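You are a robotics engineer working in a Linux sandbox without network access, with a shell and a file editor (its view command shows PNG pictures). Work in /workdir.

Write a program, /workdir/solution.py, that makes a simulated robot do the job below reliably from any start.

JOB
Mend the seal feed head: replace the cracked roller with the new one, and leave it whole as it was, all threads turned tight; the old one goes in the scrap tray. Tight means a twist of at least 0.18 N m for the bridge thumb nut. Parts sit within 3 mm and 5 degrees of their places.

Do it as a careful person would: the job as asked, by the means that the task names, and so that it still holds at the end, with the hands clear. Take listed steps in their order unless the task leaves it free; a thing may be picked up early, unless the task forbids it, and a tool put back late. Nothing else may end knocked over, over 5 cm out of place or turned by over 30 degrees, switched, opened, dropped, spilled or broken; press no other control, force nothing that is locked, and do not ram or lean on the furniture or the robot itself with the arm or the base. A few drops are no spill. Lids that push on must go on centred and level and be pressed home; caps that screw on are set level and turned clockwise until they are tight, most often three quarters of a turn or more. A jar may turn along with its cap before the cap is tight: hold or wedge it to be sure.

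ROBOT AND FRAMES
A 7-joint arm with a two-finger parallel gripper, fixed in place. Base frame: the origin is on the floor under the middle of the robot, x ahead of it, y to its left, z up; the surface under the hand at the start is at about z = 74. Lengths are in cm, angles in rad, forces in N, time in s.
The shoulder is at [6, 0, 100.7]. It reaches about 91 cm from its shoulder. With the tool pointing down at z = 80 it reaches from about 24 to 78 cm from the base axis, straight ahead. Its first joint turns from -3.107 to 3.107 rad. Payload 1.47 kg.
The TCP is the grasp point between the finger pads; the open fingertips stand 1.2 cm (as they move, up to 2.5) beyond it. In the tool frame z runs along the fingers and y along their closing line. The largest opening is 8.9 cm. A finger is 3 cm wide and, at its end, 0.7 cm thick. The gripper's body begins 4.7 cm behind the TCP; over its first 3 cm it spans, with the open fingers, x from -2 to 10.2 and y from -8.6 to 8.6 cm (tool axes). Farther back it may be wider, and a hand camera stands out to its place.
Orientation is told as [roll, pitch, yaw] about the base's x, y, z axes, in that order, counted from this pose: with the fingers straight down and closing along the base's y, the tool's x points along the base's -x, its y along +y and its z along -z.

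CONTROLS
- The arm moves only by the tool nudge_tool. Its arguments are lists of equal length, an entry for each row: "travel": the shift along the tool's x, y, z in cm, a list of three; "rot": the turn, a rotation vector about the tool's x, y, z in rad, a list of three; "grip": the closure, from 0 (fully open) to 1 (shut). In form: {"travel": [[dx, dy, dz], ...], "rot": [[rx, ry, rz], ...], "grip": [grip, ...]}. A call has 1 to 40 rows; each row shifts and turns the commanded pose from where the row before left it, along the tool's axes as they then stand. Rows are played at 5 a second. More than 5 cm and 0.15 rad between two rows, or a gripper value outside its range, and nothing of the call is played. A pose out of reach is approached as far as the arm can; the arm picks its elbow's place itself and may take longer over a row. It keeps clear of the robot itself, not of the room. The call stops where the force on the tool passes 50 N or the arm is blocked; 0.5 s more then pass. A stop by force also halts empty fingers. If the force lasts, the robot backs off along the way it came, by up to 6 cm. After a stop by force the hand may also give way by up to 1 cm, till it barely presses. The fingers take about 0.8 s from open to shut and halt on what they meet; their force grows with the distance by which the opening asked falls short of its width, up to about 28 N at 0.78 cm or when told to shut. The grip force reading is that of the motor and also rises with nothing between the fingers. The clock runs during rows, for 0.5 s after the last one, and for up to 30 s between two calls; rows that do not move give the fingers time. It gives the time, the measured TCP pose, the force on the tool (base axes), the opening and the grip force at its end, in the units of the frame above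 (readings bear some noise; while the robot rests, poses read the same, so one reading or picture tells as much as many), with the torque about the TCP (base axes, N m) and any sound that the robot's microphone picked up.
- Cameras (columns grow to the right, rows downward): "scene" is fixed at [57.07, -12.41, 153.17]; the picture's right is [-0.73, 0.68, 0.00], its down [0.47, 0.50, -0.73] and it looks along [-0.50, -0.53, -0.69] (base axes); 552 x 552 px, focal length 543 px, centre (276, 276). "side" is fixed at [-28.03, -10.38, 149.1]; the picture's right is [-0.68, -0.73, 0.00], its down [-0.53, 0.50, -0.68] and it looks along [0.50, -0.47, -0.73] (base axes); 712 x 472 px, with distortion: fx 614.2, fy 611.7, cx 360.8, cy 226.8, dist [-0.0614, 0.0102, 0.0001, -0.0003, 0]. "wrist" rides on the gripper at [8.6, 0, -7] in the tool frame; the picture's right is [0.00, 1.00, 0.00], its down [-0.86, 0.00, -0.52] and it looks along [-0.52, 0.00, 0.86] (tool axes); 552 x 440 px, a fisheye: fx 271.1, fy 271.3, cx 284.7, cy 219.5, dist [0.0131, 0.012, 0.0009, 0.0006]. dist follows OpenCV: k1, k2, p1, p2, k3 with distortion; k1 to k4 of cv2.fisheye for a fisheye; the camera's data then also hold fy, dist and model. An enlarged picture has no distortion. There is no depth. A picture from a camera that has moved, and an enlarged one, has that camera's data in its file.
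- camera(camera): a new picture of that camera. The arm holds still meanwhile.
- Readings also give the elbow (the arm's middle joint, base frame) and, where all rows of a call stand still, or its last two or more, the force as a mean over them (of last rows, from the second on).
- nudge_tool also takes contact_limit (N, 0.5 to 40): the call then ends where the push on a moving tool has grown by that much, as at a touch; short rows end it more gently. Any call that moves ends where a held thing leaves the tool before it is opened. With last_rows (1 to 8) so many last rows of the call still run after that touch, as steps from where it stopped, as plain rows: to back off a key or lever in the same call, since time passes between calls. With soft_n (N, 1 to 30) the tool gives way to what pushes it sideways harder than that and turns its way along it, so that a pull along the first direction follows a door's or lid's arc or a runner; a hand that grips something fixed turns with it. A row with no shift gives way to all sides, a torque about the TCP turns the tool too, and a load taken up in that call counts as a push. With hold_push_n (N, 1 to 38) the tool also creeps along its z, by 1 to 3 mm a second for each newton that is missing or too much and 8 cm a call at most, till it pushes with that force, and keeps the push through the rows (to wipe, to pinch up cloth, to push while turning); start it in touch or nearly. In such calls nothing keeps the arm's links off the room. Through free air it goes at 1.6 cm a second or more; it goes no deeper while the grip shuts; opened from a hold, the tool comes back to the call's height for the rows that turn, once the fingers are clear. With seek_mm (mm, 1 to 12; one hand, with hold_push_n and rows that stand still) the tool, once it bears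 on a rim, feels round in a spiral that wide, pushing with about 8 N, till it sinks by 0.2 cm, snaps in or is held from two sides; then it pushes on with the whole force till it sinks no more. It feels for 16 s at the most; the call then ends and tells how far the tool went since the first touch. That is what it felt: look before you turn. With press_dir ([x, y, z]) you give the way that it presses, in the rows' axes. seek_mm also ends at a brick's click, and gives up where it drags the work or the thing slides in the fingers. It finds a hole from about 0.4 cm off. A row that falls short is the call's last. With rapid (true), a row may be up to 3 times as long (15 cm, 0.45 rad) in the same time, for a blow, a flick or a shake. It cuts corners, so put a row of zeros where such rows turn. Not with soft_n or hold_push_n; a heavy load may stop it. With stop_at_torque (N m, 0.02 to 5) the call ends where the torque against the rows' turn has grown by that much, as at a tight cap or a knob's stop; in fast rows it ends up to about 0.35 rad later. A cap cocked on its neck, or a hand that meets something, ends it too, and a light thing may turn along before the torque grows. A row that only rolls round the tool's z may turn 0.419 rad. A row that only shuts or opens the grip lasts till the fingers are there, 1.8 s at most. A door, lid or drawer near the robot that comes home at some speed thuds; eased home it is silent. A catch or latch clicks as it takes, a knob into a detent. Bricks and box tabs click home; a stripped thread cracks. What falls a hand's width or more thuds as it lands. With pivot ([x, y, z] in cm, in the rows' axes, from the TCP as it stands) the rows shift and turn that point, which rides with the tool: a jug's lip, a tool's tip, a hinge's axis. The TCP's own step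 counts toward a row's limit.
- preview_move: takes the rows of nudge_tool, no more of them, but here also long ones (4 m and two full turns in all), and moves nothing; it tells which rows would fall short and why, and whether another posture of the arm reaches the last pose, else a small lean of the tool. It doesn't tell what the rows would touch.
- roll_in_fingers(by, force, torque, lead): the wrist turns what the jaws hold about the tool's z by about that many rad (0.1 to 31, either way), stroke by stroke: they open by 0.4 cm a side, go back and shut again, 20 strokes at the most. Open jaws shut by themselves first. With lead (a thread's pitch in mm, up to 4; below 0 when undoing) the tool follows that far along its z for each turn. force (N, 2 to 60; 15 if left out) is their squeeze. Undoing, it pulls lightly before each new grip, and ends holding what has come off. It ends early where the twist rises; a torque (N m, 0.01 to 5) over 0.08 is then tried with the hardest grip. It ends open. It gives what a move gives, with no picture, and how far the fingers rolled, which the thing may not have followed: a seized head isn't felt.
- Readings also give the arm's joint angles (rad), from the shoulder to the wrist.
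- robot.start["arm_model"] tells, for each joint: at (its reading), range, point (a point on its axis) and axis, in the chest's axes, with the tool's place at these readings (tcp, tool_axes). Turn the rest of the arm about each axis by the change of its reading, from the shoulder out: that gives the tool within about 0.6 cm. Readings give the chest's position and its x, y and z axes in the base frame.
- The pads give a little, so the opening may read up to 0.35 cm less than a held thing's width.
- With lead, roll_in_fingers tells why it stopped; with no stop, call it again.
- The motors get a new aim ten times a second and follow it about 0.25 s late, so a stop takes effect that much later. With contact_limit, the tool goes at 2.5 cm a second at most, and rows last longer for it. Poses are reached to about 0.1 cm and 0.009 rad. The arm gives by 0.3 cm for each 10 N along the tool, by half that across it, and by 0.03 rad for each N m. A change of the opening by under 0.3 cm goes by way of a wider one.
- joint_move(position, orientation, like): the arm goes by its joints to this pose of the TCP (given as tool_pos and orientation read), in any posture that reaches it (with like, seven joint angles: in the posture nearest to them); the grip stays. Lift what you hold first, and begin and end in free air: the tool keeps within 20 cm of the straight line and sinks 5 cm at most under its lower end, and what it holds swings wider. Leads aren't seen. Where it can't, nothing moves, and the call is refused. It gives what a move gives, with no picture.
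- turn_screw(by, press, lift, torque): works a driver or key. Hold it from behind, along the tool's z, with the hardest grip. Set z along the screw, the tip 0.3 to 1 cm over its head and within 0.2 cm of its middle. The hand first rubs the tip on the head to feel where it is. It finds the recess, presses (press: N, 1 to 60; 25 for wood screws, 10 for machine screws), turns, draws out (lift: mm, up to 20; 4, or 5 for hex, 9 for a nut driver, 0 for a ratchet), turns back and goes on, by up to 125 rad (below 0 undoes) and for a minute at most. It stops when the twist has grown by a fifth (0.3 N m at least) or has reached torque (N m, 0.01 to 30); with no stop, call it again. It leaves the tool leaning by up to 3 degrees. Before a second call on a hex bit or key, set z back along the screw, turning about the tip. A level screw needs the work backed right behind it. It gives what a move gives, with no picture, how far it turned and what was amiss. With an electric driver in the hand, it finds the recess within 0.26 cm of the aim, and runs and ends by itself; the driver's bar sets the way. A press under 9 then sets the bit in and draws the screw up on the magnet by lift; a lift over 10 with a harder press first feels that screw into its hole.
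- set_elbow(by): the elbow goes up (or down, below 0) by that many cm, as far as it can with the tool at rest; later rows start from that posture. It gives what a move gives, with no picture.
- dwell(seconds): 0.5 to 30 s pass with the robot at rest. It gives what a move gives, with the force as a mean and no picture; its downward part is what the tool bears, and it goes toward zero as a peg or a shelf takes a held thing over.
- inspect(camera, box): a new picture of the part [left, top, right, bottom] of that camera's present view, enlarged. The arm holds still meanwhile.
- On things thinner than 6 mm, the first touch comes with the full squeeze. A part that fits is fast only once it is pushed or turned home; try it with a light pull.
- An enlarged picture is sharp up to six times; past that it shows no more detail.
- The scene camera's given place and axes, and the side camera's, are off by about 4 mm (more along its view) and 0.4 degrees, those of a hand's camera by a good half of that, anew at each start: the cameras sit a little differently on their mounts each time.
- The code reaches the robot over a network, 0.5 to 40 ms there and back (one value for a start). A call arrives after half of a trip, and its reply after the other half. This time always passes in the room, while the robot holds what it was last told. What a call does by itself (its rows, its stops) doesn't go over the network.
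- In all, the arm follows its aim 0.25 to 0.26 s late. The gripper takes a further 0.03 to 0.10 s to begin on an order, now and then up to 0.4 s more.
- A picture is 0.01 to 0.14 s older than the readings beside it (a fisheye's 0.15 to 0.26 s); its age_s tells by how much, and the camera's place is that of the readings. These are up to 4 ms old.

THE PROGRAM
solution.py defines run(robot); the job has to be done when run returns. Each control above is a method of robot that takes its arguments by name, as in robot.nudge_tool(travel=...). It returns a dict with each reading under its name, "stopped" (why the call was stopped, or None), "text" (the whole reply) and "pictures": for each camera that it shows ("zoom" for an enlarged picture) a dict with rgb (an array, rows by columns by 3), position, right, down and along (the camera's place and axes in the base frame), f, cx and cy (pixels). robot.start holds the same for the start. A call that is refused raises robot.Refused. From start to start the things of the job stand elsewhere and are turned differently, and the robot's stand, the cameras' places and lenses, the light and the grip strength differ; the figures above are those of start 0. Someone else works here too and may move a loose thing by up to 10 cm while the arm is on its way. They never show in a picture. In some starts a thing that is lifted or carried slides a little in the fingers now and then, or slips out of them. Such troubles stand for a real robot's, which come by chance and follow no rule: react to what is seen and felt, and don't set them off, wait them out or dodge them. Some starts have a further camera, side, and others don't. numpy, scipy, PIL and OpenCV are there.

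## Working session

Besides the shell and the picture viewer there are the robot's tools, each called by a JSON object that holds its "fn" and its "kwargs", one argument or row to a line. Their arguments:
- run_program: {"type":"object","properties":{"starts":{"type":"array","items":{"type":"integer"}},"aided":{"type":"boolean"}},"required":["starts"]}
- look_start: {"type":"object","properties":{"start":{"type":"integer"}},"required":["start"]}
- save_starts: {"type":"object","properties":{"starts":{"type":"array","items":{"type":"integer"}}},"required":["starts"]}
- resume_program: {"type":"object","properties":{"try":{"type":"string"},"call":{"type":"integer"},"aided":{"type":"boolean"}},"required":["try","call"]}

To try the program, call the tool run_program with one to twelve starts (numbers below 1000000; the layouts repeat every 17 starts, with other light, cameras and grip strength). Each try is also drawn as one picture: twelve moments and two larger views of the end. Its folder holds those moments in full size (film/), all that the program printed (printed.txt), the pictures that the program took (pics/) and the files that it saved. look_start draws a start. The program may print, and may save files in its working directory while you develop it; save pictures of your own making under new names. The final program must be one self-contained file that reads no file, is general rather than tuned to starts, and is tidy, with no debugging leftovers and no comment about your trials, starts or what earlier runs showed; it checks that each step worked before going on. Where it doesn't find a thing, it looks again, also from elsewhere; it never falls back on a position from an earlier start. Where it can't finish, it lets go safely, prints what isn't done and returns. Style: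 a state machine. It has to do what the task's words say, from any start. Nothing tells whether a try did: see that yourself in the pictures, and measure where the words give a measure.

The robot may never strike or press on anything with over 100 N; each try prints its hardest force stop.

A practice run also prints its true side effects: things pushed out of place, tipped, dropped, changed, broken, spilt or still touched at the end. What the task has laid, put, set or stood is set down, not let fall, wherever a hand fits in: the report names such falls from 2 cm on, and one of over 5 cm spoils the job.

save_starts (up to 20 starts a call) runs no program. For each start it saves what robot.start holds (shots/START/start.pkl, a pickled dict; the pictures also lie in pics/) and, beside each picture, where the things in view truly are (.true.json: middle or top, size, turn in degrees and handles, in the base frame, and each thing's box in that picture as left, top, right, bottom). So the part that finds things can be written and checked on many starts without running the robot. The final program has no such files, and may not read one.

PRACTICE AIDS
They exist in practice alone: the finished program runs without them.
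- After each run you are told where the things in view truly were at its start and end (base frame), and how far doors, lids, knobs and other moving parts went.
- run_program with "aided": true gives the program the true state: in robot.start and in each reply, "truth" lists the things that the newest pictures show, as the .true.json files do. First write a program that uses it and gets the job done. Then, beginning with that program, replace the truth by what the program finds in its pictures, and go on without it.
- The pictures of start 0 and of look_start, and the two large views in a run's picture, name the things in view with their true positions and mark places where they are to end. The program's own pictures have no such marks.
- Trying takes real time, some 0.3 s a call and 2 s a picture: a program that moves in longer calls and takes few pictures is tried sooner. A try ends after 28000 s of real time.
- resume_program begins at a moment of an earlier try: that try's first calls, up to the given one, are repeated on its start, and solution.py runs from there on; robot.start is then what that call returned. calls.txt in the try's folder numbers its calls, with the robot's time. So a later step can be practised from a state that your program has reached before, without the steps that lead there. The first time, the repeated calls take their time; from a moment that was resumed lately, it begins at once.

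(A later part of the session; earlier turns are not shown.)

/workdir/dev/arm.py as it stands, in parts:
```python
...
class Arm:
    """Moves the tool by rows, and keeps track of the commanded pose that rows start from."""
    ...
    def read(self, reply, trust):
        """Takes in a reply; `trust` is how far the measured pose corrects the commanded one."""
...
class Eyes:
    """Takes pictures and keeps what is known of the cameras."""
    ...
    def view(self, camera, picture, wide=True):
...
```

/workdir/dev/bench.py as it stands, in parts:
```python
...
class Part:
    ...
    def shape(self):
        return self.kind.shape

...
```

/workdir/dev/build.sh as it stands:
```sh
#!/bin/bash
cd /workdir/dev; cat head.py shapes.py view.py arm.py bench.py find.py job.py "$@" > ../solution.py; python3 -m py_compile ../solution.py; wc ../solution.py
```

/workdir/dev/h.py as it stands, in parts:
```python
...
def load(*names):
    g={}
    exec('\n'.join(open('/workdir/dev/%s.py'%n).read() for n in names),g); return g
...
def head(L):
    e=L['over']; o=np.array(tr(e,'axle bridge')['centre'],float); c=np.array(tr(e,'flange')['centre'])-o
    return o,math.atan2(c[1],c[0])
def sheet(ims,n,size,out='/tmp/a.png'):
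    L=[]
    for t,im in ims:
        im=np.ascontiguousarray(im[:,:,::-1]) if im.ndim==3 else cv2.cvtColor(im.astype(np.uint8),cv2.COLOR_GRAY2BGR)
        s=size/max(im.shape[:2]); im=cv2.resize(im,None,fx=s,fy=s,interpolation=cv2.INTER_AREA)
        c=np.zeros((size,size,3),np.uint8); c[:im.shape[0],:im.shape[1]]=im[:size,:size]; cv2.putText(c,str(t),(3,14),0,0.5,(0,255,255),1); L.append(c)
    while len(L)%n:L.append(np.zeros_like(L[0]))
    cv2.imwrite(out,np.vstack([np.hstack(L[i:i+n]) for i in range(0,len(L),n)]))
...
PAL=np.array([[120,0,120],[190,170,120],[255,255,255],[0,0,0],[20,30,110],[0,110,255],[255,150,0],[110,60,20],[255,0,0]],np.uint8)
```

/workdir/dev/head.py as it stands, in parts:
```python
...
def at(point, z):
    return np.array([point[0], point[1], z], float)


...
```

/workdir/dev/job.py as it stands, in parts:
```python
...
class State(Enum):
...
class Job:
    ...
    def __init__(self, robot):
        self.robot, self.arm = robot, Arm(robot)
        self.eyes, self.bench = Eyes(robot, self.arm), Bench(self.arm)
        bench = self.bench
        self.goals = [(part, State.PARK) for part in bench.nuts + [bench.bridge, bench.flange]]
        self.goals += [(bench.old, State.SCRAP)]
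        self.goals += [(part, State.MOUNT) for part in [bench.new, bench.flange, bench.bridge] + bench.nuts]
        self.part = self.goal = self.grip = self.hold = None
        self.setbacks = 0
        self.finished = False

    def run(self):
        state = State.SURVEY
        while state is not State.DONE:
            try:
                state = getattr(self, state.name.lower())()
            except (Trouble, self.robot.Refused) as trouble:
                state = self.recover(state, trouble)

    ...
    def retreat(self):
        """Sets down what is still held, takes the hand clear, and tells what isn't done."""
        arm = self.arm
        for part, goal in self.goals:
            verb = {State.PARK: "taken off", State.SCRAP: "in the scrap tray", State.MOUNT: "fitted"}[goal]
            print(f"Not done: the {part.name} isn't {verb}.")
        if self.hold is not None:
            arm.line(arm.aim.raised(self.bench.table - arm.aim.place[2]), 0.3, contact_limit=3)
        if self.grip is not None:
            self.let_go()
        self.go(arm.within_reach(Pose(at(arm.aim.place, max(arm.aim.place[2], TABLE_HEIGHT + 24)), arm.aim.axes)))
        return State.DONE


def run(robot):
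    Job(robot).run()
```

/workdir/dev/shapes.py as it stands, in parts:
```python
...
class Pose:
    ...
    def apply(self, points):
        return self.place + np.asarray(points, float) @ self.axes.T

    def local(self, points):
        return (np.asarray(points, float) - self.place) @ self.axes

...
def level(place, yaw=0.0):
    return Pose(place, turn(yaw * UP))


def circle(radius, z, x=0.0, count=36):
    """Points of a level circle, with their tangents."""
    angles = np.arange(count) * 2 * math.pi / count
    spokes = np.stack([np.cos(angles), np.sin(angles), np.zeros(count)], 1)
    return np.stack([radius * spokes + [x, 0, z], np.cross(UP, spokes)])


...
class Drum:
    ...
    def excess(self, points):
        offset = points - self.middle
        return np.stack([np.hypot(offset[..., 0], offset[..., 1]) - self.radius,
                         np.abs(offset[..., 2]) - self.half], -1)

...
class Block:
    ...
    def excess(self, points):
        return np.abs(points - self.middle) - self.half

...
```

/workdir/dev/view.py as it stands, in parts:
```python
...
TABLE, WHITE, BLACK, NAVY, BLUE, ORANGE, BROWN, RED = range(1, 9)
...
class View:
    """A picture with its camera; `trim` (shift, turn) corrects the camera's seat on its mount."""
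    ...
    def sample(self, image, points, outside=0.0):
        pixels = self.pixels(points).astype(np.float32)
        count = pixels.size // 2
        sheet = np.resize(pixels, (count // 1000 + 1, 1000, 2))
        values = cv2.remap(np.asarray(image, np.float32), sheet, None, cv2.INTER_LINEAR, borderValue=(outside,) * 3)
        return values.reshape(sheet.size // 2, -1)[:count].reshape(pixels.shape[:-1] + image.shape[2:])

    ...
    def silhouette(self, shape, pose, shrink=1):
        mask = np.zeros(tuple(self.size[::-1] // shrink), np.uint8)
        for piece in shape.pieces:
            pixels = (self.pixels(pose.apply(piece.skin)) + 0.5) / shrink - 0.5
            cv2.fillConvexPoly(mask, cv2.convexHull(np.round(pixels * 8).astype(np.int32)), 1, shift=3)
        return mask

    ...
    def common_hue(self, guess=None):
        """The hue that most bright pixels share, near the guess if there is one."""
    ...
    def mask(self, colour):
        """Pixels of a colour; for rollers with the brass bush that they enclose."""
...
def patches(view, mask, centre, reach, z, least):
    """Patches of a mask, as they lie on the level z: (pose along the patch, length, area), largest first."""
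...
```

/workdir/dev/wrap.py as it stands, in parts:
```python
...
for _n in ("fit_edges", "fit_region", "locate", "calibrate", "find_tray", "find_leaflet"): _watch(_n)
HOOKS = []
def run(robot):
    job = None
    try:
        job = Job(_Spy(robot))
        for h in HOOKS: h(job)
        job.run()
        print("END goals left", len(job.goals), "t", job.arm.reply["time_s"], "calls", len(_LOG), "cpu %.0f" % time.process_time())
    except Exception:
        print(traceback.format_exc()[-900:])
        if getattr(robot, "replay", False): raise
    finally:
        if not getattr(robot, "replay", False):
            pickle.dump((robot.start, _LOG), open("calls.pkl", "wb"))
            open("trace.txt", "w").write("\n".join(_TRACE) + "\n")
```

{"fn": "run_program", "kwargs": {
  "starts": [0,7,8],
  "aided": true
}}

```text
start 0: the program ran to its end; ended at 112 s after 105 calls; force stops 0; side effects: none; picture: runs/012_start0/film.png
truly, at the start (base frame, cm): new roller middle [5.7, -69.4, 75.2], turned 152.0 degrees; knurled feed roller middle [17.5, -60.0, 79.3], turned -180.0 degrees; guide flange middle [22.5, -60.0, 80.5], turned 180.0 degrees; axle bridge middle [20.0, -60.0, 81.8], turned -180.0 degrees; bridge thumb nut middle [27.8, -60.0, 83.1], turned -180.0 degrees; bridge thumb nut middle [12.2, -60.0, 83.1], turned -180.0 degrees; cracked roller middle [22.5, -60.0, 78.7], turned 180.0 degrees; scrap top [-0.3, -55.0, 74.4], turned 139.0 degrees; scrap tray middle [-0.3, -55.0, 75.5], turned 139.0 degrees; leaflet middle [26.5, -87.8, 87.3], turned -180.0 degrees
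truly, at the end (base frame, cm): new roller middle [5.7, -69.4, 75.2], turned 152.0 degrees; knurled feed roller middle [17.5, -60.0, 79.3], turned -180.0 degrees; guide flange middle [22.5, -60.0, 80.5], turned 180.0 degrees; axle bridge middle [20.0, -60.0, 81.8], turned -180.0 degrees; bridge thumb nut middle [27.8, -60.0, 83.1], turned -180.0 degrees; bridge thumb nut middle [12.2, -60.0, 83.1], turned -180.0 degrees; cracked roller middle [22.5, -60.0, 78.7], turned 180.0 degrees; scrap top [-0.3, -55.0, 74.4], turned 139.0 degrees; leaflet middle [26.5, -87.8, 87.3], turned -180.0 degrees; scrap tray middle [-0.3, -55.0, 75.5], turned 139.0 degrees
survey: the feed head doesn't show from above
survey: the feed head doesn't show from above
survey: the feed head doesn't show from above
survey: the feed head doesn't show from above
survey: the feed head doesn't show from above
survey: the feed head doesn't show from above
survey: the feed head doesn't show from above
survey: the feed head doesn't show from above
survey: the feed head doesn't show from above
survey: the feed head doesn't show from above
survey: the feed head doesn't show from above
Not done: the first nut isn't taken off.
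Not done: the second nut isn't taken off.
Not done: the bridge isn't taken off.
Not done: the flange isn't taken off.
Not done: the cracked roller isn't in the scrap tray.
Not done: the new roller isn't fitted.
Not done: the flange isn't fitted.
Not done: the bridge isn't fitted.
Not done: the first nut isn't fitted.
Not done: the second nut isn't fitted.
END goals left 10 t 111.9 calls 105 cpu 11

start 7: the program ran to its end; ended at 112 s after 104 calls; force stops 0; side effects: none; picture: runs/012_start7/film.png
truly, at the start (base frame, cm): new roller middle [23.0, -77.1, 75.2], turned 93.0 degrees; knurled feed roller middle [22.5, -65.0, 79.3], turned -180.0 degrees; guide flange middle [27.5, -65.0, 80.5], turned 180.0 degrees; axle bridge middle [25.0, -65.0, 81.8], turned -180.0 degrees; bridge thumb nut middle [32.8, -65.0, 83.1], turned -180.0 degrees; bridge thumb nut middle [17.2, -65.0, 83.1], turned -180.0 degrees; cracked roller middle [27.5, -65.0, 78.7], turned 180.0 degrees; scrap top [7.9, -60.5, 74.4], turned 56.0 degrees
truly, at the end (base frame, cm): new roller middle [23.0, -77.1, 75.2], turned 93.0 degrees; knurled feed roller middle [22.5, -65.0, 79.3], turned -180.0 degrees; guide flange middle [27.5, -65.0, 80.5], turned 180.0 degrees; axle bridge middle [25.0, -65.0, 81.8], turned -180.0 degrees; bridge thumb nut middle [32.8, -65.0, 83.1], turned -180.0 degrees; bridge thumb nut middle [17.2, -65.0, 83.1], turned -180.0 degrees; cracked roller middle [27.5, -65.0, 78.7], turned 180.0 degrees; scrap top [7.9, -60.5, 74.4], turned 56.0 degrees; scrap tray middle [7.9, -60.5, 75.5], turned 56.0 degrees; leaflet middle [27.0, -96.6, 87.3], turned -177.0 degrees
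survey: the feed head doesn't show from above
survey: the feed head doesn't show from above
survey: the feed head doesn't show from above
survey: the feed head doesn't show from above
survey: the feed head doesn't show from above
survey: the feed head doesn't show from above
survey: the feed head doesn't show from above
survey: the feed head doesn't show from above
survey: the feed head doesn't show from above
survey: the feed head doesn't show from above
survey: the feed head doesn't show from above
Not done: the first nut isn't taken off.
Not done: the second nut isn't taken off.
Not done: the bridge isn't taken off.
Not done: the flange isn't taken off.
Not done: the cracked roller isn't in the scrap tray.
Not done: the new roller isn't fitted.
Not done: the flange isn't fitted.
Not done: the bridge isn't fitted.
Not done: the first nut isn't fitted.
Not done: the second nut isn't fitted.
END goals left 10 t 111.8 calls 104 cpu 11

start 8: the program ran to its end; ended at 115 s after 105 calls; force stops 0; side effects: none; picture: runs/012_start8/film.png
truly, at the start (base frame, cm): new roller middle [60.6, 13.2, 75.2], turned 151.0 degrees; knurled feed roller middle [70.0, 7.5, 79.3], turned 90.0 degrees; guide flange middle [70.0, 2.5, 80.5], turned 90.0 degrees; axle bridge middle [70.0, 5.0, 81.8], turned 90.0 degrees; bridge thumb nut middle [70.0, -2.8, 83.1], turned 90.0 degrees; bridge thumb nut middle [70.0, 12.8, 83.1], turned 90.0 degrees; cracked roller middle [70.0, 2.5, 78.7], turned 90.0 degrees; scrap top [69.2, 36.4, 74.4], turned 90.0 degrees; leaflet middle [41.9, 6.7, 87.3], turned 101.0 degrees
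truly, at the end (base frame, cm): new roller middle [60.6, 13.2, 75.2], turned 151.0 degrees; knurled feed roller middle [70.0, 7.5, 79.3], turned 90.0 degrees; guide flange middle [70.0, 2.5, 80.5], turned 90.0 degrees; axle bridge middle [70.0, 5.0, 81.8], turned 90.0 degrees; bridge thumb nut middle [70.0, -2.8, 83.1], turned 90.0 degrees; bridge thumb nut middle [70.0, 12.8, 83.1], turned 90.0 degrees; cracked roller middle [70.0, 2.5, 78.7], turned 90.0 degrees; scrap top [69.2, 36.4, 74.4], turned 90.0 degrees; leaflet middle [41.9, 6.7, 87.3], turned 101.0 degrees; scrap tray middle [69.2, 36.4, 75.5], turned 90.0 degrees
survey: the feed head doesn't show from above
survey: the feed head doesn't show from above
survey: the feed head doesn't show from above
survey: the feed head doesn't show from above
survey: the feed head doesn't show from above
survey: the feed head doesn't show from above
survey: the feed head doesn't show from above
survey: the feed head doesn't show from above
survey: the feed head doesn't show from above
survey: the feed head doesn't show from above
survey: the feed head doesn't show from above
Not done: the first nut isn't taken off.
Not done: the second nut isn't taken off.
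Not done: the bridge isn't taken off.
Not done: the flange isn't taken off.
Not done: the cracked roller isn't in the scrap tray.
Not done: the new roller isn't fitted.
Not done: the flange isn't fitted.
Not done: the bridge isn't fitted.
Not done: the first nut isn't fitted.
Not done: the second nut isn't fitted.
END goals left 10 t 114.6 calls 105 cpu 11
```

```bash
cd /workdir/dev; cat >> h.py <<'E'
class Diverged(Exception): pass
def calls(run):
    st,L=pickle.load(open('/workdir/runs/%s/calls.pkl'%run,'rb')); return st,L
def pic(run,i,L,name=None):
    r=L[i][2]; name=name or list(r['pictures'])[0]
    n=sum('refused' not in e[2] or True for e in L[:i+1])
    f=glob.glob('/workdir/runs/%s/pics/%03d_*%s*.png'%(run,n+OFFSET.get(run,1),name))
    return dict(r['pictures'][name],rgb=np.ascontiguousarray(cv2.imread(f[0])[:,:,::-1]))
OFFSET={}
class Replay:
    replay=True
    class Refused(Exception): pass
    def __init__(s,run,stop=None): s.run=run; s.start,s.L=calls(run); s.i=0; s.stop=stop
    def __getattr__(s,name):
        def call(**k):
            if s.i>=len(s.L) or s.L[s.i][0]!=name or s.i==s.stop: raise Diverged(s.i,name)
            r=dict(s.L[s.i][2])
            if 'refused' in r: s.i+=1; raise s.Refused(r['refused'])
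            if name in('camera','inspect'): r['pictures']={n:pic(s.run,s.i,s.L,n) for n in r['pictures']}
            s.i+=1; return r
        return call
ALL=('head','shapes','view','arm','bench','find','job')
def replay(run,stop=None,wrap=False):
    g=load(*ALL,*(['wrap'] if wrap else [])); R=Replay(run,stop); job=g['Job'](g['_Spy'](R) if wrap else R)
    try: job.run()
    except Diverged as e: print('stopped at',e)
    return g,job,R
E
ls ../runs/012_start0/pics | head -12; python3 - <<'E'
from h import *
st,L=calls('012_start0'); print([(i,e[0]) for i,e in enumerate(L[:10])])
g,job,R=replay('012_start0',5); globals().update(g)
v=job.eyes.view('wrist',pic('012_start0',4,L)); print(job.bench.head.place,job.eyes.table_hues)
for pose,length,area in patches(v,v.mask(BLUE),job.bench.head.place,90,82,12):
    around = level(at(pose.place, 74), pose.yaw).apply(circle(1, 0)[0] * [14, 10, 1]); print(pose.place,length,area,v.sample(v.mask(TABLE),around).mean())
sheet([('',v.picture['rgb']),('',PAL[v.labels]),('',v.hidden*255)],3,450)
E
```

```text
000_scene.json
000_scene.png
000_side.json
000_side.png
000_wrist.json
000_wrist.png
006_wrist.json
006_wrist.png
011_scene.json
011_scene.png
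012_side.json
012_side.pngTraceback (most recent call last):
  File "<stdin>", line 2, in <module>
  File "/workdir/dev/h.py", line 31, in calls
    st,L=pickle.load(open('/workdir/runs/%s/calls.pkl'%run,'rb')); return st,L
                     ~~~~^^^^^^^^^^^^^^^^^^^^^^^^^^^^^^^^^^^^^^^
FileNotFoundError: [Errno 2] No such file or directory: '/workdir/runs/012_start0/calls.pkl'
```

View /tmp/a.png

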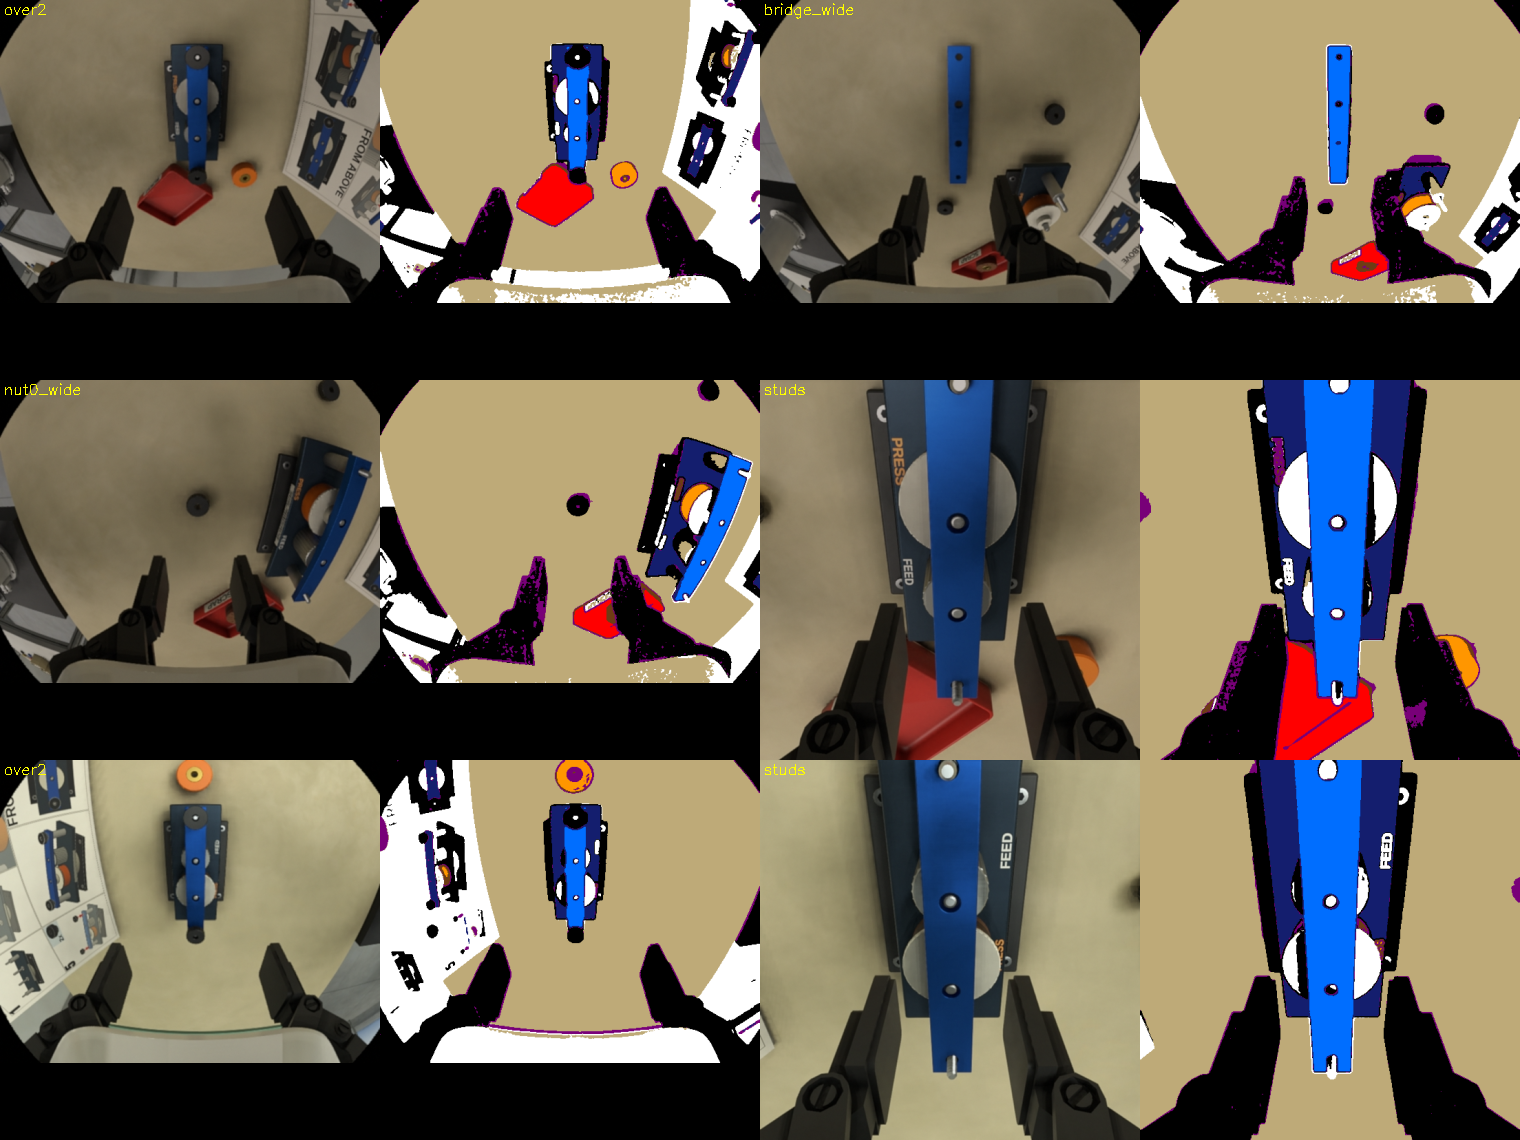

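```bash
cd /workdir; ls -la runs/012_start0; head -8 runs/012_start0/calls.txt; ls *.pkl *.txt 2>/dev/null
```

```text
total 1096
drwxr-xr-x  4 agent agent    4096 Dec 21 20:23 .
drwxr-xr-x 28 agent agent    4096 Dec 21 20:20 ..
-rw-r--r--  1 agent agent    1940 Jan  1  1970 calls.txt
drwxr-xr-x  2 agent agent    4096 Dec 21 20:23 film
-rw-r--r--  1 agent agent 1017620 Jan  1  1970 film.png
drwxr-xr-x  2 agent agent    4096 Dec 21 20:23 pics
-rw-r--r--  1 agent agent     948 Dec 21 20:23 printed.txt
-rw-r--r--  1 agent agent   75634 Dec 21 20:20 solution.py
1 1.4 s nudge_tool
2 5.9 s joint_move
3 7.4 s nudge_tool
4 8.5 s dwell
5 8.5 s camera
6 9.8 s nudge_tool
7 12.3 s joint_move
8 13.3 s dwell
```

```bash
cd /workdir/dev; sed -i 's/if getattr(robot, "replay", False): raise/pass/; s/if not getattr(robot, "replay", False):/if True:/' wrap.py; python3 - <<'E'
from h import *
import json
g=load(*ALL); globals().update(g)
p=json.load(open('../runs/012_start0/pics/006_wrist.json')); print(p)
p['rgb']=np.ascontiguousarray(cv2.imread('../runs/012_start0/pics/006_wrist.png')[:,:,::-1])
v=View(p); v.table_hue=v.common_hue()
for pose,length,area in patches(v,v.mask(BLUE),np.array([20,-60,74.]),90,82,12):
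    around = level(at(pose.place, 74), pose.yaw).apply(circle(1, 0)[0] * [14, 10, 1]); print(pose.place,length,area,v.sample(v.mask(TABLE),around).mean())
sheet([('',v.picture['rgb']),('',PAL[v.labels])],2,450)
E
```

```text
{'position': [28.76, -60.67, 112.05], 'right': [0.0135, -0.9999, -0.0016], 'down': [-0.8558, -0.0123, 0.5172], 'along': [-0.5172, -0.0057, -0.8559], 'f': 271.1, 'cx': 284.7, 'cy': 219.5, 'fy': 271.3, 'dist': [0.0131, 0.012, 0.0009, 0.0006], 'model': 'fisheye', 'age_s': 0.174}
[ 19.418 -60.12   82.   ] 13.792631460033611 32.22 0.8888889
```

View /tmp/a.png

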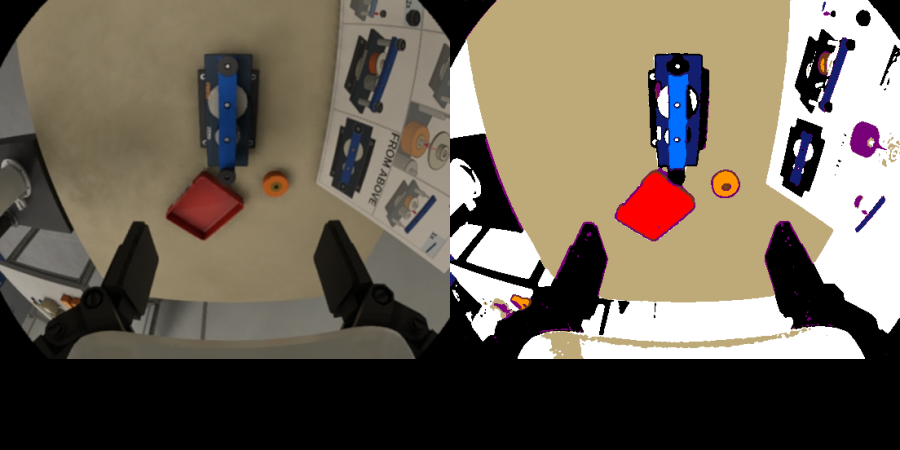

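```bash
cd /workdir/dev; python3 - <<'E'
s=open('view.py').read()
s=s.replace('''        for piece in shape.pieces:
            pixels = (self.pixels(pose.apply(piece.skin)) + 0.5) / shrink - 0.5
            cv2.fillConvexPoly(mask, cv2.convexHull(np.round(pixels * 8).astype(np.int32)), 1, shift=3)
''','''        eye = pose.local(self.origin)
        for piece in shape.pieces:
            skin = pose.apply(piece.skin)
            skin = skin[(skin - self.origin) @ self.frame[:, 2] > 1]
            if len(skin) and piece.excess(eye).max() > 0:
                pixels = (self.pixels(skin) + 0.5) / shrink - 0.5
                cv2.fillConvexPoly(mask, cv2.convexHull(np.round(pixels * 8).astype(np.int32)), 1, shift=3)
''')
open('view.py','w').write(s)
E
python3 - <<'E'
from h import *
import types
g=load(*ALL); globals().update(g)
ims=[]
for s in (0,8):
    st=pickle.load(open(f'/workdir/shots/{s}/start.pkl','rb')); R=types.SimpleNamespace(start=st); e=Eyes(R,Arm(R))
    for v in e.first_views:
        im=v.picture['rgb'].copy(); im[v.hidden,1]=200; ims.append(('',im))
sheet(ims,3,400)
E
```

```text
(no output)
```

View /tmp/a.png

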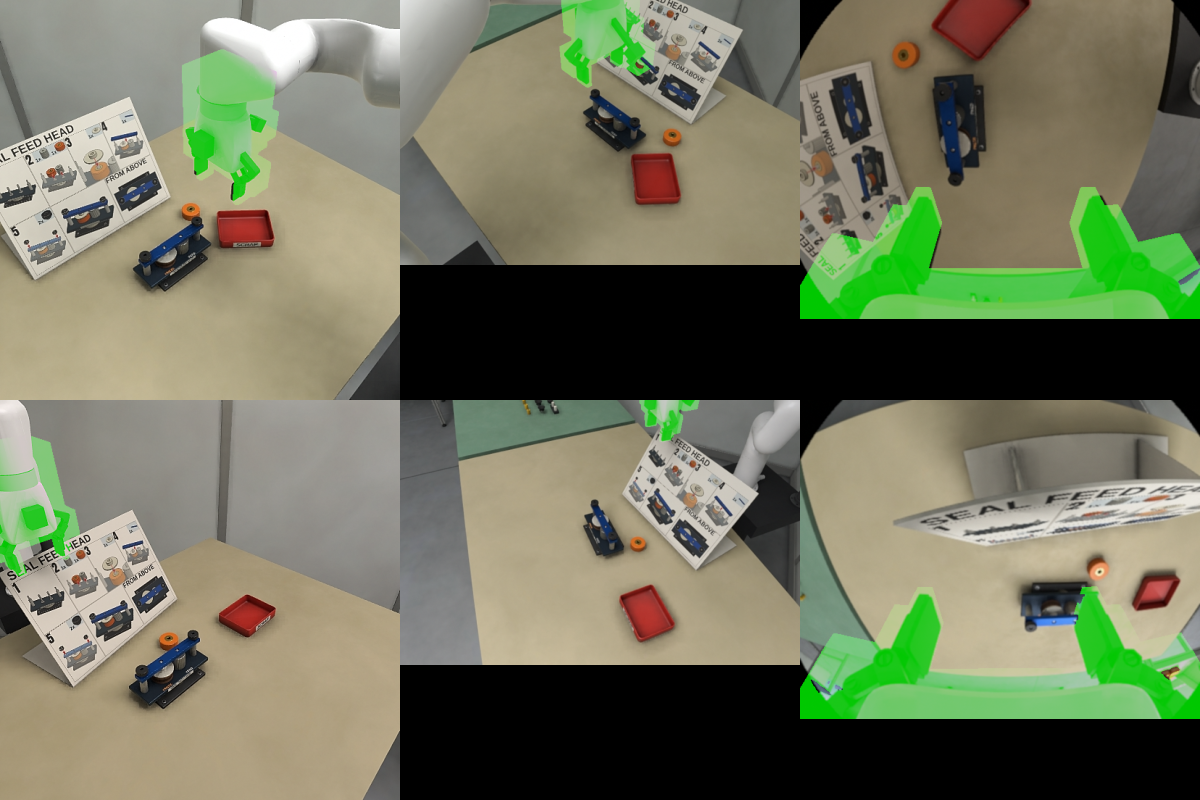

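```bash
cd /workdir/dev; python3 - <<'E'
s=open('job.py').read()
s=s.replace('''        for part, goal in self.goals:
            verb = {State.PARK: "taken off", State.SCRAP: "in the scrap tray", State.MOUNT: "fitted"}[goal]
            print(f"Not done: the {part.name} isn't {verb}.")
''','''        verbs = {State.PARK: "take off", State.SCRAP: "scrap", State.MOUNT: "fit"}
        left = ", ".join(f"{verbs[goal]} the {part.name}" for part, goal in self.goals)
        print(f"Not done: {left}." if left else "The feed head is mended.")
''').replace("        self.finished = False\n","        self.surveyed = []\n")
open('job.py','w').write(s)
s=open('wrap.py').read()
s=s.replace("HOOKS = []","HOOKS = []\nJob.MOST_SETBACKS = 4")
open('wrap.py','w').write(s)
E
./build.sh wrap.py
```

```text
 1632  8463 75821 ../solution.py
```

{"fn": "run_program", "kwargs": {
  "starts": [0,8],
  "aided": true
}}

```text
start 0: the program ran to its end; ended at 686 s after 378 calls; force stops 0; side effects: none; picture: runs/013_start0/film.png
truly, at the start (base frame, cm): new roller middle [5.7, -69.4, 75.2], turned 152.0 degrees; knurled feed roller middle [17.5, -60.0, 79.3], turned -180.0 degrees; guide flange middle [22.5, -60.0, 80.5], turned 180.0 degrees; axle bridge middle [20.0, -60.0, 81.8], turned -180.0 degrees; bridge thumb nut middle [27.8, -60.0, 83.1], turned -180.0 degrees; bridge thumb nut middle [12.2, -60.0, 83.1], turned -180.0 degrees; cracked roller middle [22.5, -60.0, 78.7], turned 180.0 degrees; scrap top [-0.3, -55.0, 74.4], turned 139.0 degrees; scrap tray middle [-0.3, -55.0, 75.5], turned 139.0 degrees; leaflet middle [26.5, -87.8, 87.3], turned -180.0 degrees
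truly, at the end (base frame, cm): new roller middle [22.5, -60.0, 78.7], turned 152.0 degrees; knurled feed roller middle [17.5, -60.0, 79.3], turned -180.0 degrees; guide flange middle [12.1, -48.0, 74.6], turned 180.0 degrees; axle bridge middle [20.2, -40.1, 74.5], turned -180.0 degrees; bridge thumb nut middle [20.0, -47.9, 74.8], turned -137.0 degrees; bridge thumb nut middle [29.9, -50.0, 74.8], turned -110.0 degrees; cracked roller middle [-0.6, -55.0, 75.6], turned -151.0 degrees; scrap top [-0.3, -55.0, 74.4], turned 139.0 degrees; scrap tray middle [-0.3, -55.0, 75.5], turned 139.0 degrees; leaflet middle [26.5, -87.8, 87.3], turned -180.0 degrees
grasp: the flange isn't where it was
grasp: the flange isn't where it was
grasp: the flange isn't where it was
grasp: the flange isn't where it was
grasp: the flange isn't where it was
Not done: fit the flange, fit the bridge, fit the first nut, fit the second nut.
END goals left 4 t 686.4 calls 378 cpu 153

start 8: the program ran to its end; ended at 588 s after 332 calls; force stops 0; side effects: none; picture: runs/013_start8/film.png
truly, at the start (base frame, cm): new roller middle [60.6, 13.2, 75.2], turned 151.0 degrees; knurled feed roller middle [70.0, 7.5, 79.3], turned 90.0 degrees; guide flange middle [70.0, 2.5, 80.5], turned 90.0 degrees; axle bridge middle [70.0, 5.0, 81.8], turned 90.0 degrees; bridge thumb nut middle [70.0, -2.8, 83.1], turned 90.0 degrees; bridge thumb nut middle [70.0, 12.8, 83.1], turned 90.0 degrees; cracked roller middle [70.0, 2.5, 78.7], turned 90.0 degrees; scrap top [69.2, 36.4, 74.4], turned 90.0 degrees; leaflet middle [41.9, 6.7, 87.3], turned 101.0 degrees
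truly, at the end (base frame, cm): new roller middle [60.6, 13.2, 75.2], turned 151.0 degrees; knurled feed roller middle [70.0, 7.5, 79.3], turned 90.0 degrees; guide flange middle [62.0, 23.0, 74.6], turned 90.0 degrees; axle bridge middle [68.1, -19.0, 74.5], turned 90.0 degrees; bridge thumb nut middle [58.1, 4.9, 74.8], turned 158.0 degrees; bridge thumb nut middle [60.1, -5.0, 74.8], turned 140.0 degrees; cracked roller middle [59.6, -16.8, 75.2], turned -53.0 degrees; scrap top [69.2, 36.4, 74.4], turned 90.0 degrees; leaflet middle [42.2, 6.8, 87.3], turned 100.0 degrees
scrap: the cracked roller isn't where it was
search: the hand didn't get through (stopped in row 2: the arm was blocked (upper arm on something outside); the commanded pose is now the measured one)
grasp: the cracked roller isn't where it was
grasp: the cracked roller isn't where it was
park: the cracked roller slipped out of the fingers
Not done: scrap the cracked roller, fit the new roller, fit the flange, fit the bridge, fit the first nut, fit the second nut.
END goals left 6 t 588.0 calls 332 cpu 209
```

```bash
cd /workdir; head -130 runs/013_start0/trace.txt | cut -c1-150 | sed 's/  */ /g'
```

```text
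 0 SURVEY None 0.0 cpu 2
 5 find_leaflet [ 26.193 -79.294 74. ] -3.133
 5 MEASURE None 8.5 cpu 3
 27 cal [-0.195 -0.264 0.372 -0. -0.002 0.002] [ 19.967 -59.948 73.98 ] 3.14 0.022
 27 find_tray [ -0.576 -54.847 73.98 ] 2.447
 27 NEXT None 38.7 cpu 8
 27 GRASP first nut 38.7 cpu 8
 30 edges 1 0.3 [ 27.767 -59.957 83.064] d [ 0. 0. -0.016] up 1.000 0.601
 36 edges 1 0.3 [ 27.767 -59.957 83.076] d [0. 0. 0.012] up 1.000 0.64
 37 UNSCREW first nut 53.2 cpu 9
 86 LIFT first nut 139.6 cpu 9
 89 edges 2 0.2 [ 27.63 -60.042 85.11 ] d [-0.068 -0.088 -0. ] up 1.000 0.674
 89 edges 3 0.9 [ 27.65 -60.005 85.122] d [0.02 0.037 0.012] up 0.999 0.688
 89 edges 4 0.1 [ 27.646 -60.012 85.114] d [-0.004 -0.007 -0.008] up 0.999 0.688
 89 PARK first nut 141.8 cpu 9
 97 region [ 19.973 -47.964 74.78 ] 0.647
 97 edges 2 0.35 [ 19.925 -47.904 74.78 ] d [-0.048 0.06 0. ] up 1.000 0.553
 97 edges 2 0.8 [ 19.528 -47.844 74.78 ] d [-0.397 0.06 0. ] up -1.000 0.202
 97 NEXT first nut 156.5 cpu 10
 97 GRASP second nut 156.5 cpu 10
 101 edges 1 0.3 [ 12.167 -59.939 83.078] d [ 0. 0. -0.002] up 1.000 0.564
 107 edges 1 0.3 [ 12.167 -59.939 83.098] d [0. 0. 0.02] up 1.000 0.595
 108 UNSCREW second nut 168.2 cpu 11
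 158 LIFT second nut 255.9 cpu 11
 161 edges 2 0.2 [ 11.989 -60.069 85.11 ] d [-0.107 -0.044 0. ] up 1.000 0.687
 161 edges 3 0.9 [ 11.989 -60.069 85.092] d [ 0. -0. -0.018] up 1.000 0.703
 161 edges 4 0.1 [ 11.984 -60.075 85.084] d [-0.006 -0.006 -0.008] up 1.000 0.703
 161 PARK second nut 258.1 cpu 12
 169 region [ 29.907 -49.953 74.78 ] 0.646
 169 edges 2 0.35 [ 29.877 -49.923 74.78 ] d [-0.03 0.03 0. ] up 1.000 0.554
 169 edges 2 0.8 [ 29.48 -49.869 74.78 ] d [-0.397 0.054 0. ] up -1.000 0.202
 169 NEXT second nut 274.4 cpu 14
 169 GRASP bridge 274.4 cpu 14
 173 edges 1 0.3 [ 19.967 -59.948 81.766] d [ 0. 0. -0.014] up 1.000 0.592
 181 edges 1 0.3 [ 19.967 -59.948 81.784] d [0. 0. 0.018] up 1.000 0.529
 182 LIFT bridge 288.5 cpu 14
 185 edges 2 0.2 [ 20.087 -59.859 84.704] d [0.07 0.04 0. ] up 1.000 0.602
 185 edges 3 0.9 [ 20.069 -59.859 84.668] d [-0.018 0. -0.036] up 1.000 0.612
 185 edges 4 0.1 [ 20.069 -59.871 84.666] d [ 0. -0.012 -0.002] up 1.000 0.612
 185 PARK bridge 291.3 cpu 16
 193 region [ 20.097 -40.089 74.48 ] 0.81
 193 edges 3 0.35 [ 20.145 -40.032 74.48 ] d [0.048 0.057 0. ] up 1.000 0.606
 193 NEXT bridge 306.9 cpu 17
 193 GRASP flange 306.9 cpu 17
 198 edges 1 0.3 [ 22.467 -59.951 80.43 ] d [ 0. 0. -0.05] up 1.000 0.566
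 203 edges 1 0.3 [ 22.467 -59.951 80.482] d [0. 0. 0.052] up 1.000 0.51
 204 LIFT flange 319.0 cpu 17
 207 edges 2 0.2 [ 22.469 -59.946 83.552] d [-0.048 0.034 0. ] up 1.000 0.526
 207 edges 3 0.9 [ 22.493 -59.946 83.702] d [0.024 0. 0.15 ] up 0.984 0.495
 207 edges 4 0.1 [ 22.451 -59.946 83.63 ] d [-0.042 -0. -0.072] up 0.994 0.512
 207 PARK flange 321.9 cpu 18
 215 region [ 12.022 -47.971 74.58 ] 0.804
 215 edges 2 0.35 [ 12.07 -47.971 74.58 ] d [0.048 0. 0. ] up 1.000 0.598
 215 edges 2 0.8 [ 12.094 -47.983 74.58 ] d [ 0.024 -0.012 0. ] up -1.000 0.397
 215 NEXT flange 338.1 cpu 21
 215 GRASP cracked roller 338.1 cpu 21
 220 edges 1 0.3 [ 22.467 -59.951 78.64 ] d [ 0. 0. -0.04] up 1.000 0.544
 225 edges 1 0.3 [ 22.467 -59.951 78.67 ] d [0. 0. 0.03] up 1.000 0.53
 226 LIFT cracked roller 351.5 cpu 21
 229 edges 2 0.2 [ 22.441 -59.915 84.22 ] d [ 0.004 0.012 -0. ] up 1.000 0.608
 229 edges 3 0.9 [ 22.441 -59.915 84.22 ] d [0. 0. 0.] up 1.000 0.608
 229 edges 4 0.1 [ 22.439 -59.915 84.218] d [-0.002 -0. -0.002] up 1.000 0.608
 229 SCRAP cracked roller 355.4 cpu 22
 233 find_tray [ -0.453 -55.055 73.98 ] 2.443
 239 region [ -0.697 -54.9 75.58 ] 0.798
 239 edges 2 0.35 [ -0.622 -54.915 75.58 ] d [ 0.075 -0.015 0. ] up 1.000 0.587
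 240 find_tray [ -0.576 -55.123 73.98 ] 2.429
 240 NEXT cracked roller 371.6 cpu 24
 240 GRASP new roller 371.6 cpu 24
 245 region [ 5.717 -69.398 75.18 ] 0.943
 245 edges 2 0.35 [ 5.729 -69.372 75.18 ] d [0.012 0.027 0. ] up 1.000 0.559
 250 region [ 5.729 -69.472 75.18 ] 0.927
 250 edges 2 0.35 [ 5.726 -69.424 75.18 ] d [-0.003 0.048 0. ] up 1.000 0.621
 251 LIFT new roller 387.4 cpu 25
 254 edges 2 0.2 [ 5.828 -69.328 78.15 ] d [ 0.042 0.018 -0. ] up 1.000 0.601
 254 edges 3 0.9 [ 5.744 -69.328 78.078] d [-0.084 -0. -0.072] up 1.000 0.618
 254 edges 4 0.1 [ 5.742 -69.322 78.076] d [-0.002 0.006 -0.002] up 1.000 0.619
 254 MOUNT new roller 390.2 cpu 26
 260 edges 2 0.2 [ 22.358 -60.006 84.38 ] d [-0.048 -0.034 0. ] up 1.000 0.616
 260 edges 3 0.9 [ 22.371 -60.006 84.404] d [ 0.012 -0. 0.024] up 1.000 0.627
 260 edges 4 0.1 [ 22.383 -60. 84.416] d [0.012 0.006 0.012] up 1.000 0.629
 266 edges 1 0.3 [ 22.467 -59.951 78.652] d [ 0. 0. -0.028] up 1.000 0.548
 266 NEXT new roller 410.0 cpu 27
 266 GRASP flange 410.0 cpu 27
 271 region [ 12.07 -47.971 74.58 ] 0.796
 271 edges 2 0.35 [ 12.096 -47.959 74.58 ] d [0.027 0.012 0. ] up 1.000 0.601
 271 edges 2 0.8 [ 12.121 -47.971 74.58 ] d [ 0.024 -0.012 0. ] up -1.000 0.404
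 276 region [ 11.946 -47.959 74.58 ] 0.386
 276 edges 2 0.35 [ 12.09 -48.001 74.58 ] d [ 0.143 -0.042 0. ] up 1.000 0.512
 276 edges 2 0.8 [ 12.095 -47.995 74.58 ] d [0.006 0.006 0. ] up -1.000 0.419
 276 RECOVER flange 423.4 cpu 29 the flange isn't where it was
 276 SEARCH flange 423.4 cpu 29
 291 locate [ 12.067 -47.968 74.548] [0. 0. 1.] 0.874 0.558
 291 GRASP flange 443.4 cpu 55
 295 region [ 11.967 -47.968 74.548] 0.808
 295 edges 2 0.35 [ 12.066 -47.95 74.548] d [0.099 0.018 0. ] up 1.000 0.596
 295 edges 2 0.8 [ 12.09 -47.95 74.548] d [0.025 0. 0. ] up -1.000 0.394
 303 region [ 11.916 -47.95 74.548] 0.354
 303 edges 2 0.35 [ 12.05 -47.942 74.548] d [0.135 0.009 0. ] up 1.000 0.515
 303 edges 2 0.8 [ 12.062 -47.984 74.548] d [ 0.012 -0.042 0. ] up -1.000 0.411
 303 RECOVER flange 487.7 cpu 57 the flange isn't where it was
 303 SEARCH flange 487.7 cpu 57
 318 locate [ 12.055 -47.95 74.562] [0. 0. 1.] 0.869 0.559
 318 GRASP flange 507.7 cpu 84
 322 region [ 11.955 -47.95 74.562] 0.803
 322 edges 2 0.35 [ 12.045 -47.968 74.562] d [ 0.09 -0.018 0. ] up 1.000 0.596
 322 edges 2 0.8 [ 12.057 -47.962 74.562] d [0.012 0.006 0. ] up -1.000 0.397
 328 region [ 11.945 -47.968 74.562] 0.372
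 328 edges 2 0.35 [ 12.089 -47.986 74.562] d [ 0.144 -0.018 0. ] up 1.000 0.517
 328 edges 2 0.8 [ 12.083 -47.974 74.562] d [-0.006 0.012 0. ] up -1.000 0.408
 328 RECOVER flange 551.3 cpu 86 the flange isn't where it was
 328 SEARCH flange 551.3 cpu 86
 343 locate [ 12.067 -47.952 74.544] [0. 0. 1.] 0.867 0.541
 343 GRASP flange 571.4 cpu 116
 347 region [ 11.967 -47.952 74.544] 0.797
 347 edges 2 0.35 [ 12.033 -47.94 74.544] d [0.066 0.012 0. ] up 1.000 0.592
 347 edges 2 0.8 [ 12.057 -47.94 74.544] d [0.024 0. 0. ] up -1.000 0.391
 353 region [ 11.833 -47.99 74.544] 0.348
 353 edges 2 0.35 [ 12.081 -48.002 74.544] d [ 0.248 -0.012 0. ] up 1.000 0.517
 353 edges 2 0.8 [ 12.075 -47.984 74.544] d [-0.006 0.018 0. ] up -1.000 0.416
 353 RECOVER flange 618.1 cpu 118 the flange isn't where it was
 353 SEARCH flange 618.1 cpu 118
 368 locate [ 12.079 -47.95 74.576] [0. 0. 1.] 0.863 0.55
 368 GRASP flange 638.2 cpu 151
 372 region [ 11.979 -47.95 74.576] 0.8
 372 edges 2 0.35 [ 12.068 -47.938 74.576] d [0.089 0.012 0. ] up 1.000 0.599
 372 edges 2 0.8 [ 12.092 -47.95 74.576] d [ 0.024 -0.012 0. ] up -1.000 0.394
 377 region [ 11.918 -47.938 74.576] 0.329
 377 edges 2 0.35 [ 12.098 -47.947 74.576] d [ 0.179 -0.009 0. ] up 1.000 0.512
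 377 edges 2 0.8 [ 12.104 -47.971 74.576] d [ 0.006 -0.024 0. ] up -1.000 0.404
```

```bash
cd /workdir; sed -n '/SCRAP/,$p' runs/013_start8/trace.txt | cut -c1-150 | sed 's/  */ /g'; cd dev; python3 - <<'E'
from h import *
g=load(*ALL); globals().update(g)
ims=[]
for run,idx in (('013_start0',(270,275)),):
    st,L=calls(run); R=Replay(run); e=Eyes(R,Arm(R))
    for i in idx:
        p=pic(run,i,L); v=View(p,table_hue=e.table_hues['wrist']); ims+=[(i,p['rgb']),('',PAL[v.labels])]
run='013_start8'; st,L=calls(run); R=Replay(run); e=Eyes(R,Arm(R))
I=[i for i,c in enumerate(L) if c[0] in('inspect','camera') and i>225]; print(I)
for i in I[:12]: ims.append((i,pic(run,i,L)['rgb']))
sheet(ims,4,330)
E
```

```text
 235 SCRAP cracked roller 357.7 cpu 20
 239 find_tray [69.131 36.338 73.99 ] 1.571
 245 region [68.435 35.181 75.59 ] 0.157
 245 edges 2 0.35 [68.551 35.142 75.59 ] d [ 0.117 -0.039 0. ] up 1.000 0.544
 245 RECOVER cracked roller 374.6 cpu 21 the cracked roller isn't where it was
 245 SEARCH cracked roller 374.6 cpu 21
 247 RECOVER cracked roller 376.8 cpu 21 the hand didn't get through (stopped in row 2: the arm was blocked (upper arm on something outside); the comm
 247 SEARCH cracked roller 376.8 cpu 21
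 263 locate [68.529 35.108 75.64 ] [0. 0. 1.] 0.828 0.564
 263 GRASP cracked roller 395.3 cpu 55
 268 region [68.679 35.108 75.64 ] 0.225
 268 edges 2 0.35 [68.491 35.171 75.64 ] d [-0.189 0.063 0. ] up 1.000 0.573
 268 RECOVER cracked roller 432.2 cpu 75 the cracked roller isn't where it was
 268 SEARCH cracked roller 432.2 cpu 75
 284 locate [68.525 35.112 75.65 ] [0. 0. 1.] 0.831 0.559
 284 GRASP cracked roller 453.9 cpu 109
 289 region [68.775 35.112 75.65 ] 0.724
 289 edges 2 0.35 [68.449 35.169 75.65 ] d [-0.326 0.057 0. ] up 1.000 0.568
 295 region [68.699 35.069 75.65 ] 0.143
 295 edges 2 0.35 [68.337 35.221 75.65 ] d [-0.362 0.153 0. ] up 1.000 0.555
 295 RECOVER cracked roller 496.4 cpu 134 the cracked roller isn't where it was
 295 SEARCH cracked roller 496.4 cpu 134
 311 locate [68.525 35.118 75.622] [0. 0. 1.] 0.832 0.554
 311 GRASP cracked roller 518.4 cpu 172
 316 region [68.675 35.118 75.622] 0.721
 316 edges 2 0.35 [68.502 35.151 75.622] d [-0.173 0.033 0. ] up 1.000 0.576
 321 region [68.752 35.051 75.622] 0.517
 321 edges 2 0.35 [68.414 35.194 75.622] d [-0.338 0.143 0. ] up 1.000 0.565
 322 LIFT cracked roller 562.4 cpu 200
 325 edges 2 0.2 [68.372 35.196 78.561] d [ 0.027 -0.071 0.009] up 1.000 0.547
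 325 edges 3 0.9 [68.501 35.121 78.45 ] d [ 0.13 -0.075 -0.111] up 1.000 0.607
 325 edges 4 0.1 [68.501 35.121 78.45 ] d [0. 0. 0.] up 1.000 0.607
 325 PARK cracked roller 565.1 cpu 201
 330 RECOVER cracked roller 585.1 cpu 209 the cracked roller slipped out of the fingers
 330 RETREAT cracked roller 585.1 cpu 209Traceback (most recent call last):
  File "<stdin>", line 7, in <module>
  File "/workdir/dev/h.py", line 36, in pic
    return dict(r['pictures'][name],rgb=np.ascontiguousarray(cv2.imread(f[0])[:,:,::-1]))
                                                                        ~^^^
IndexError: list index out of range
```

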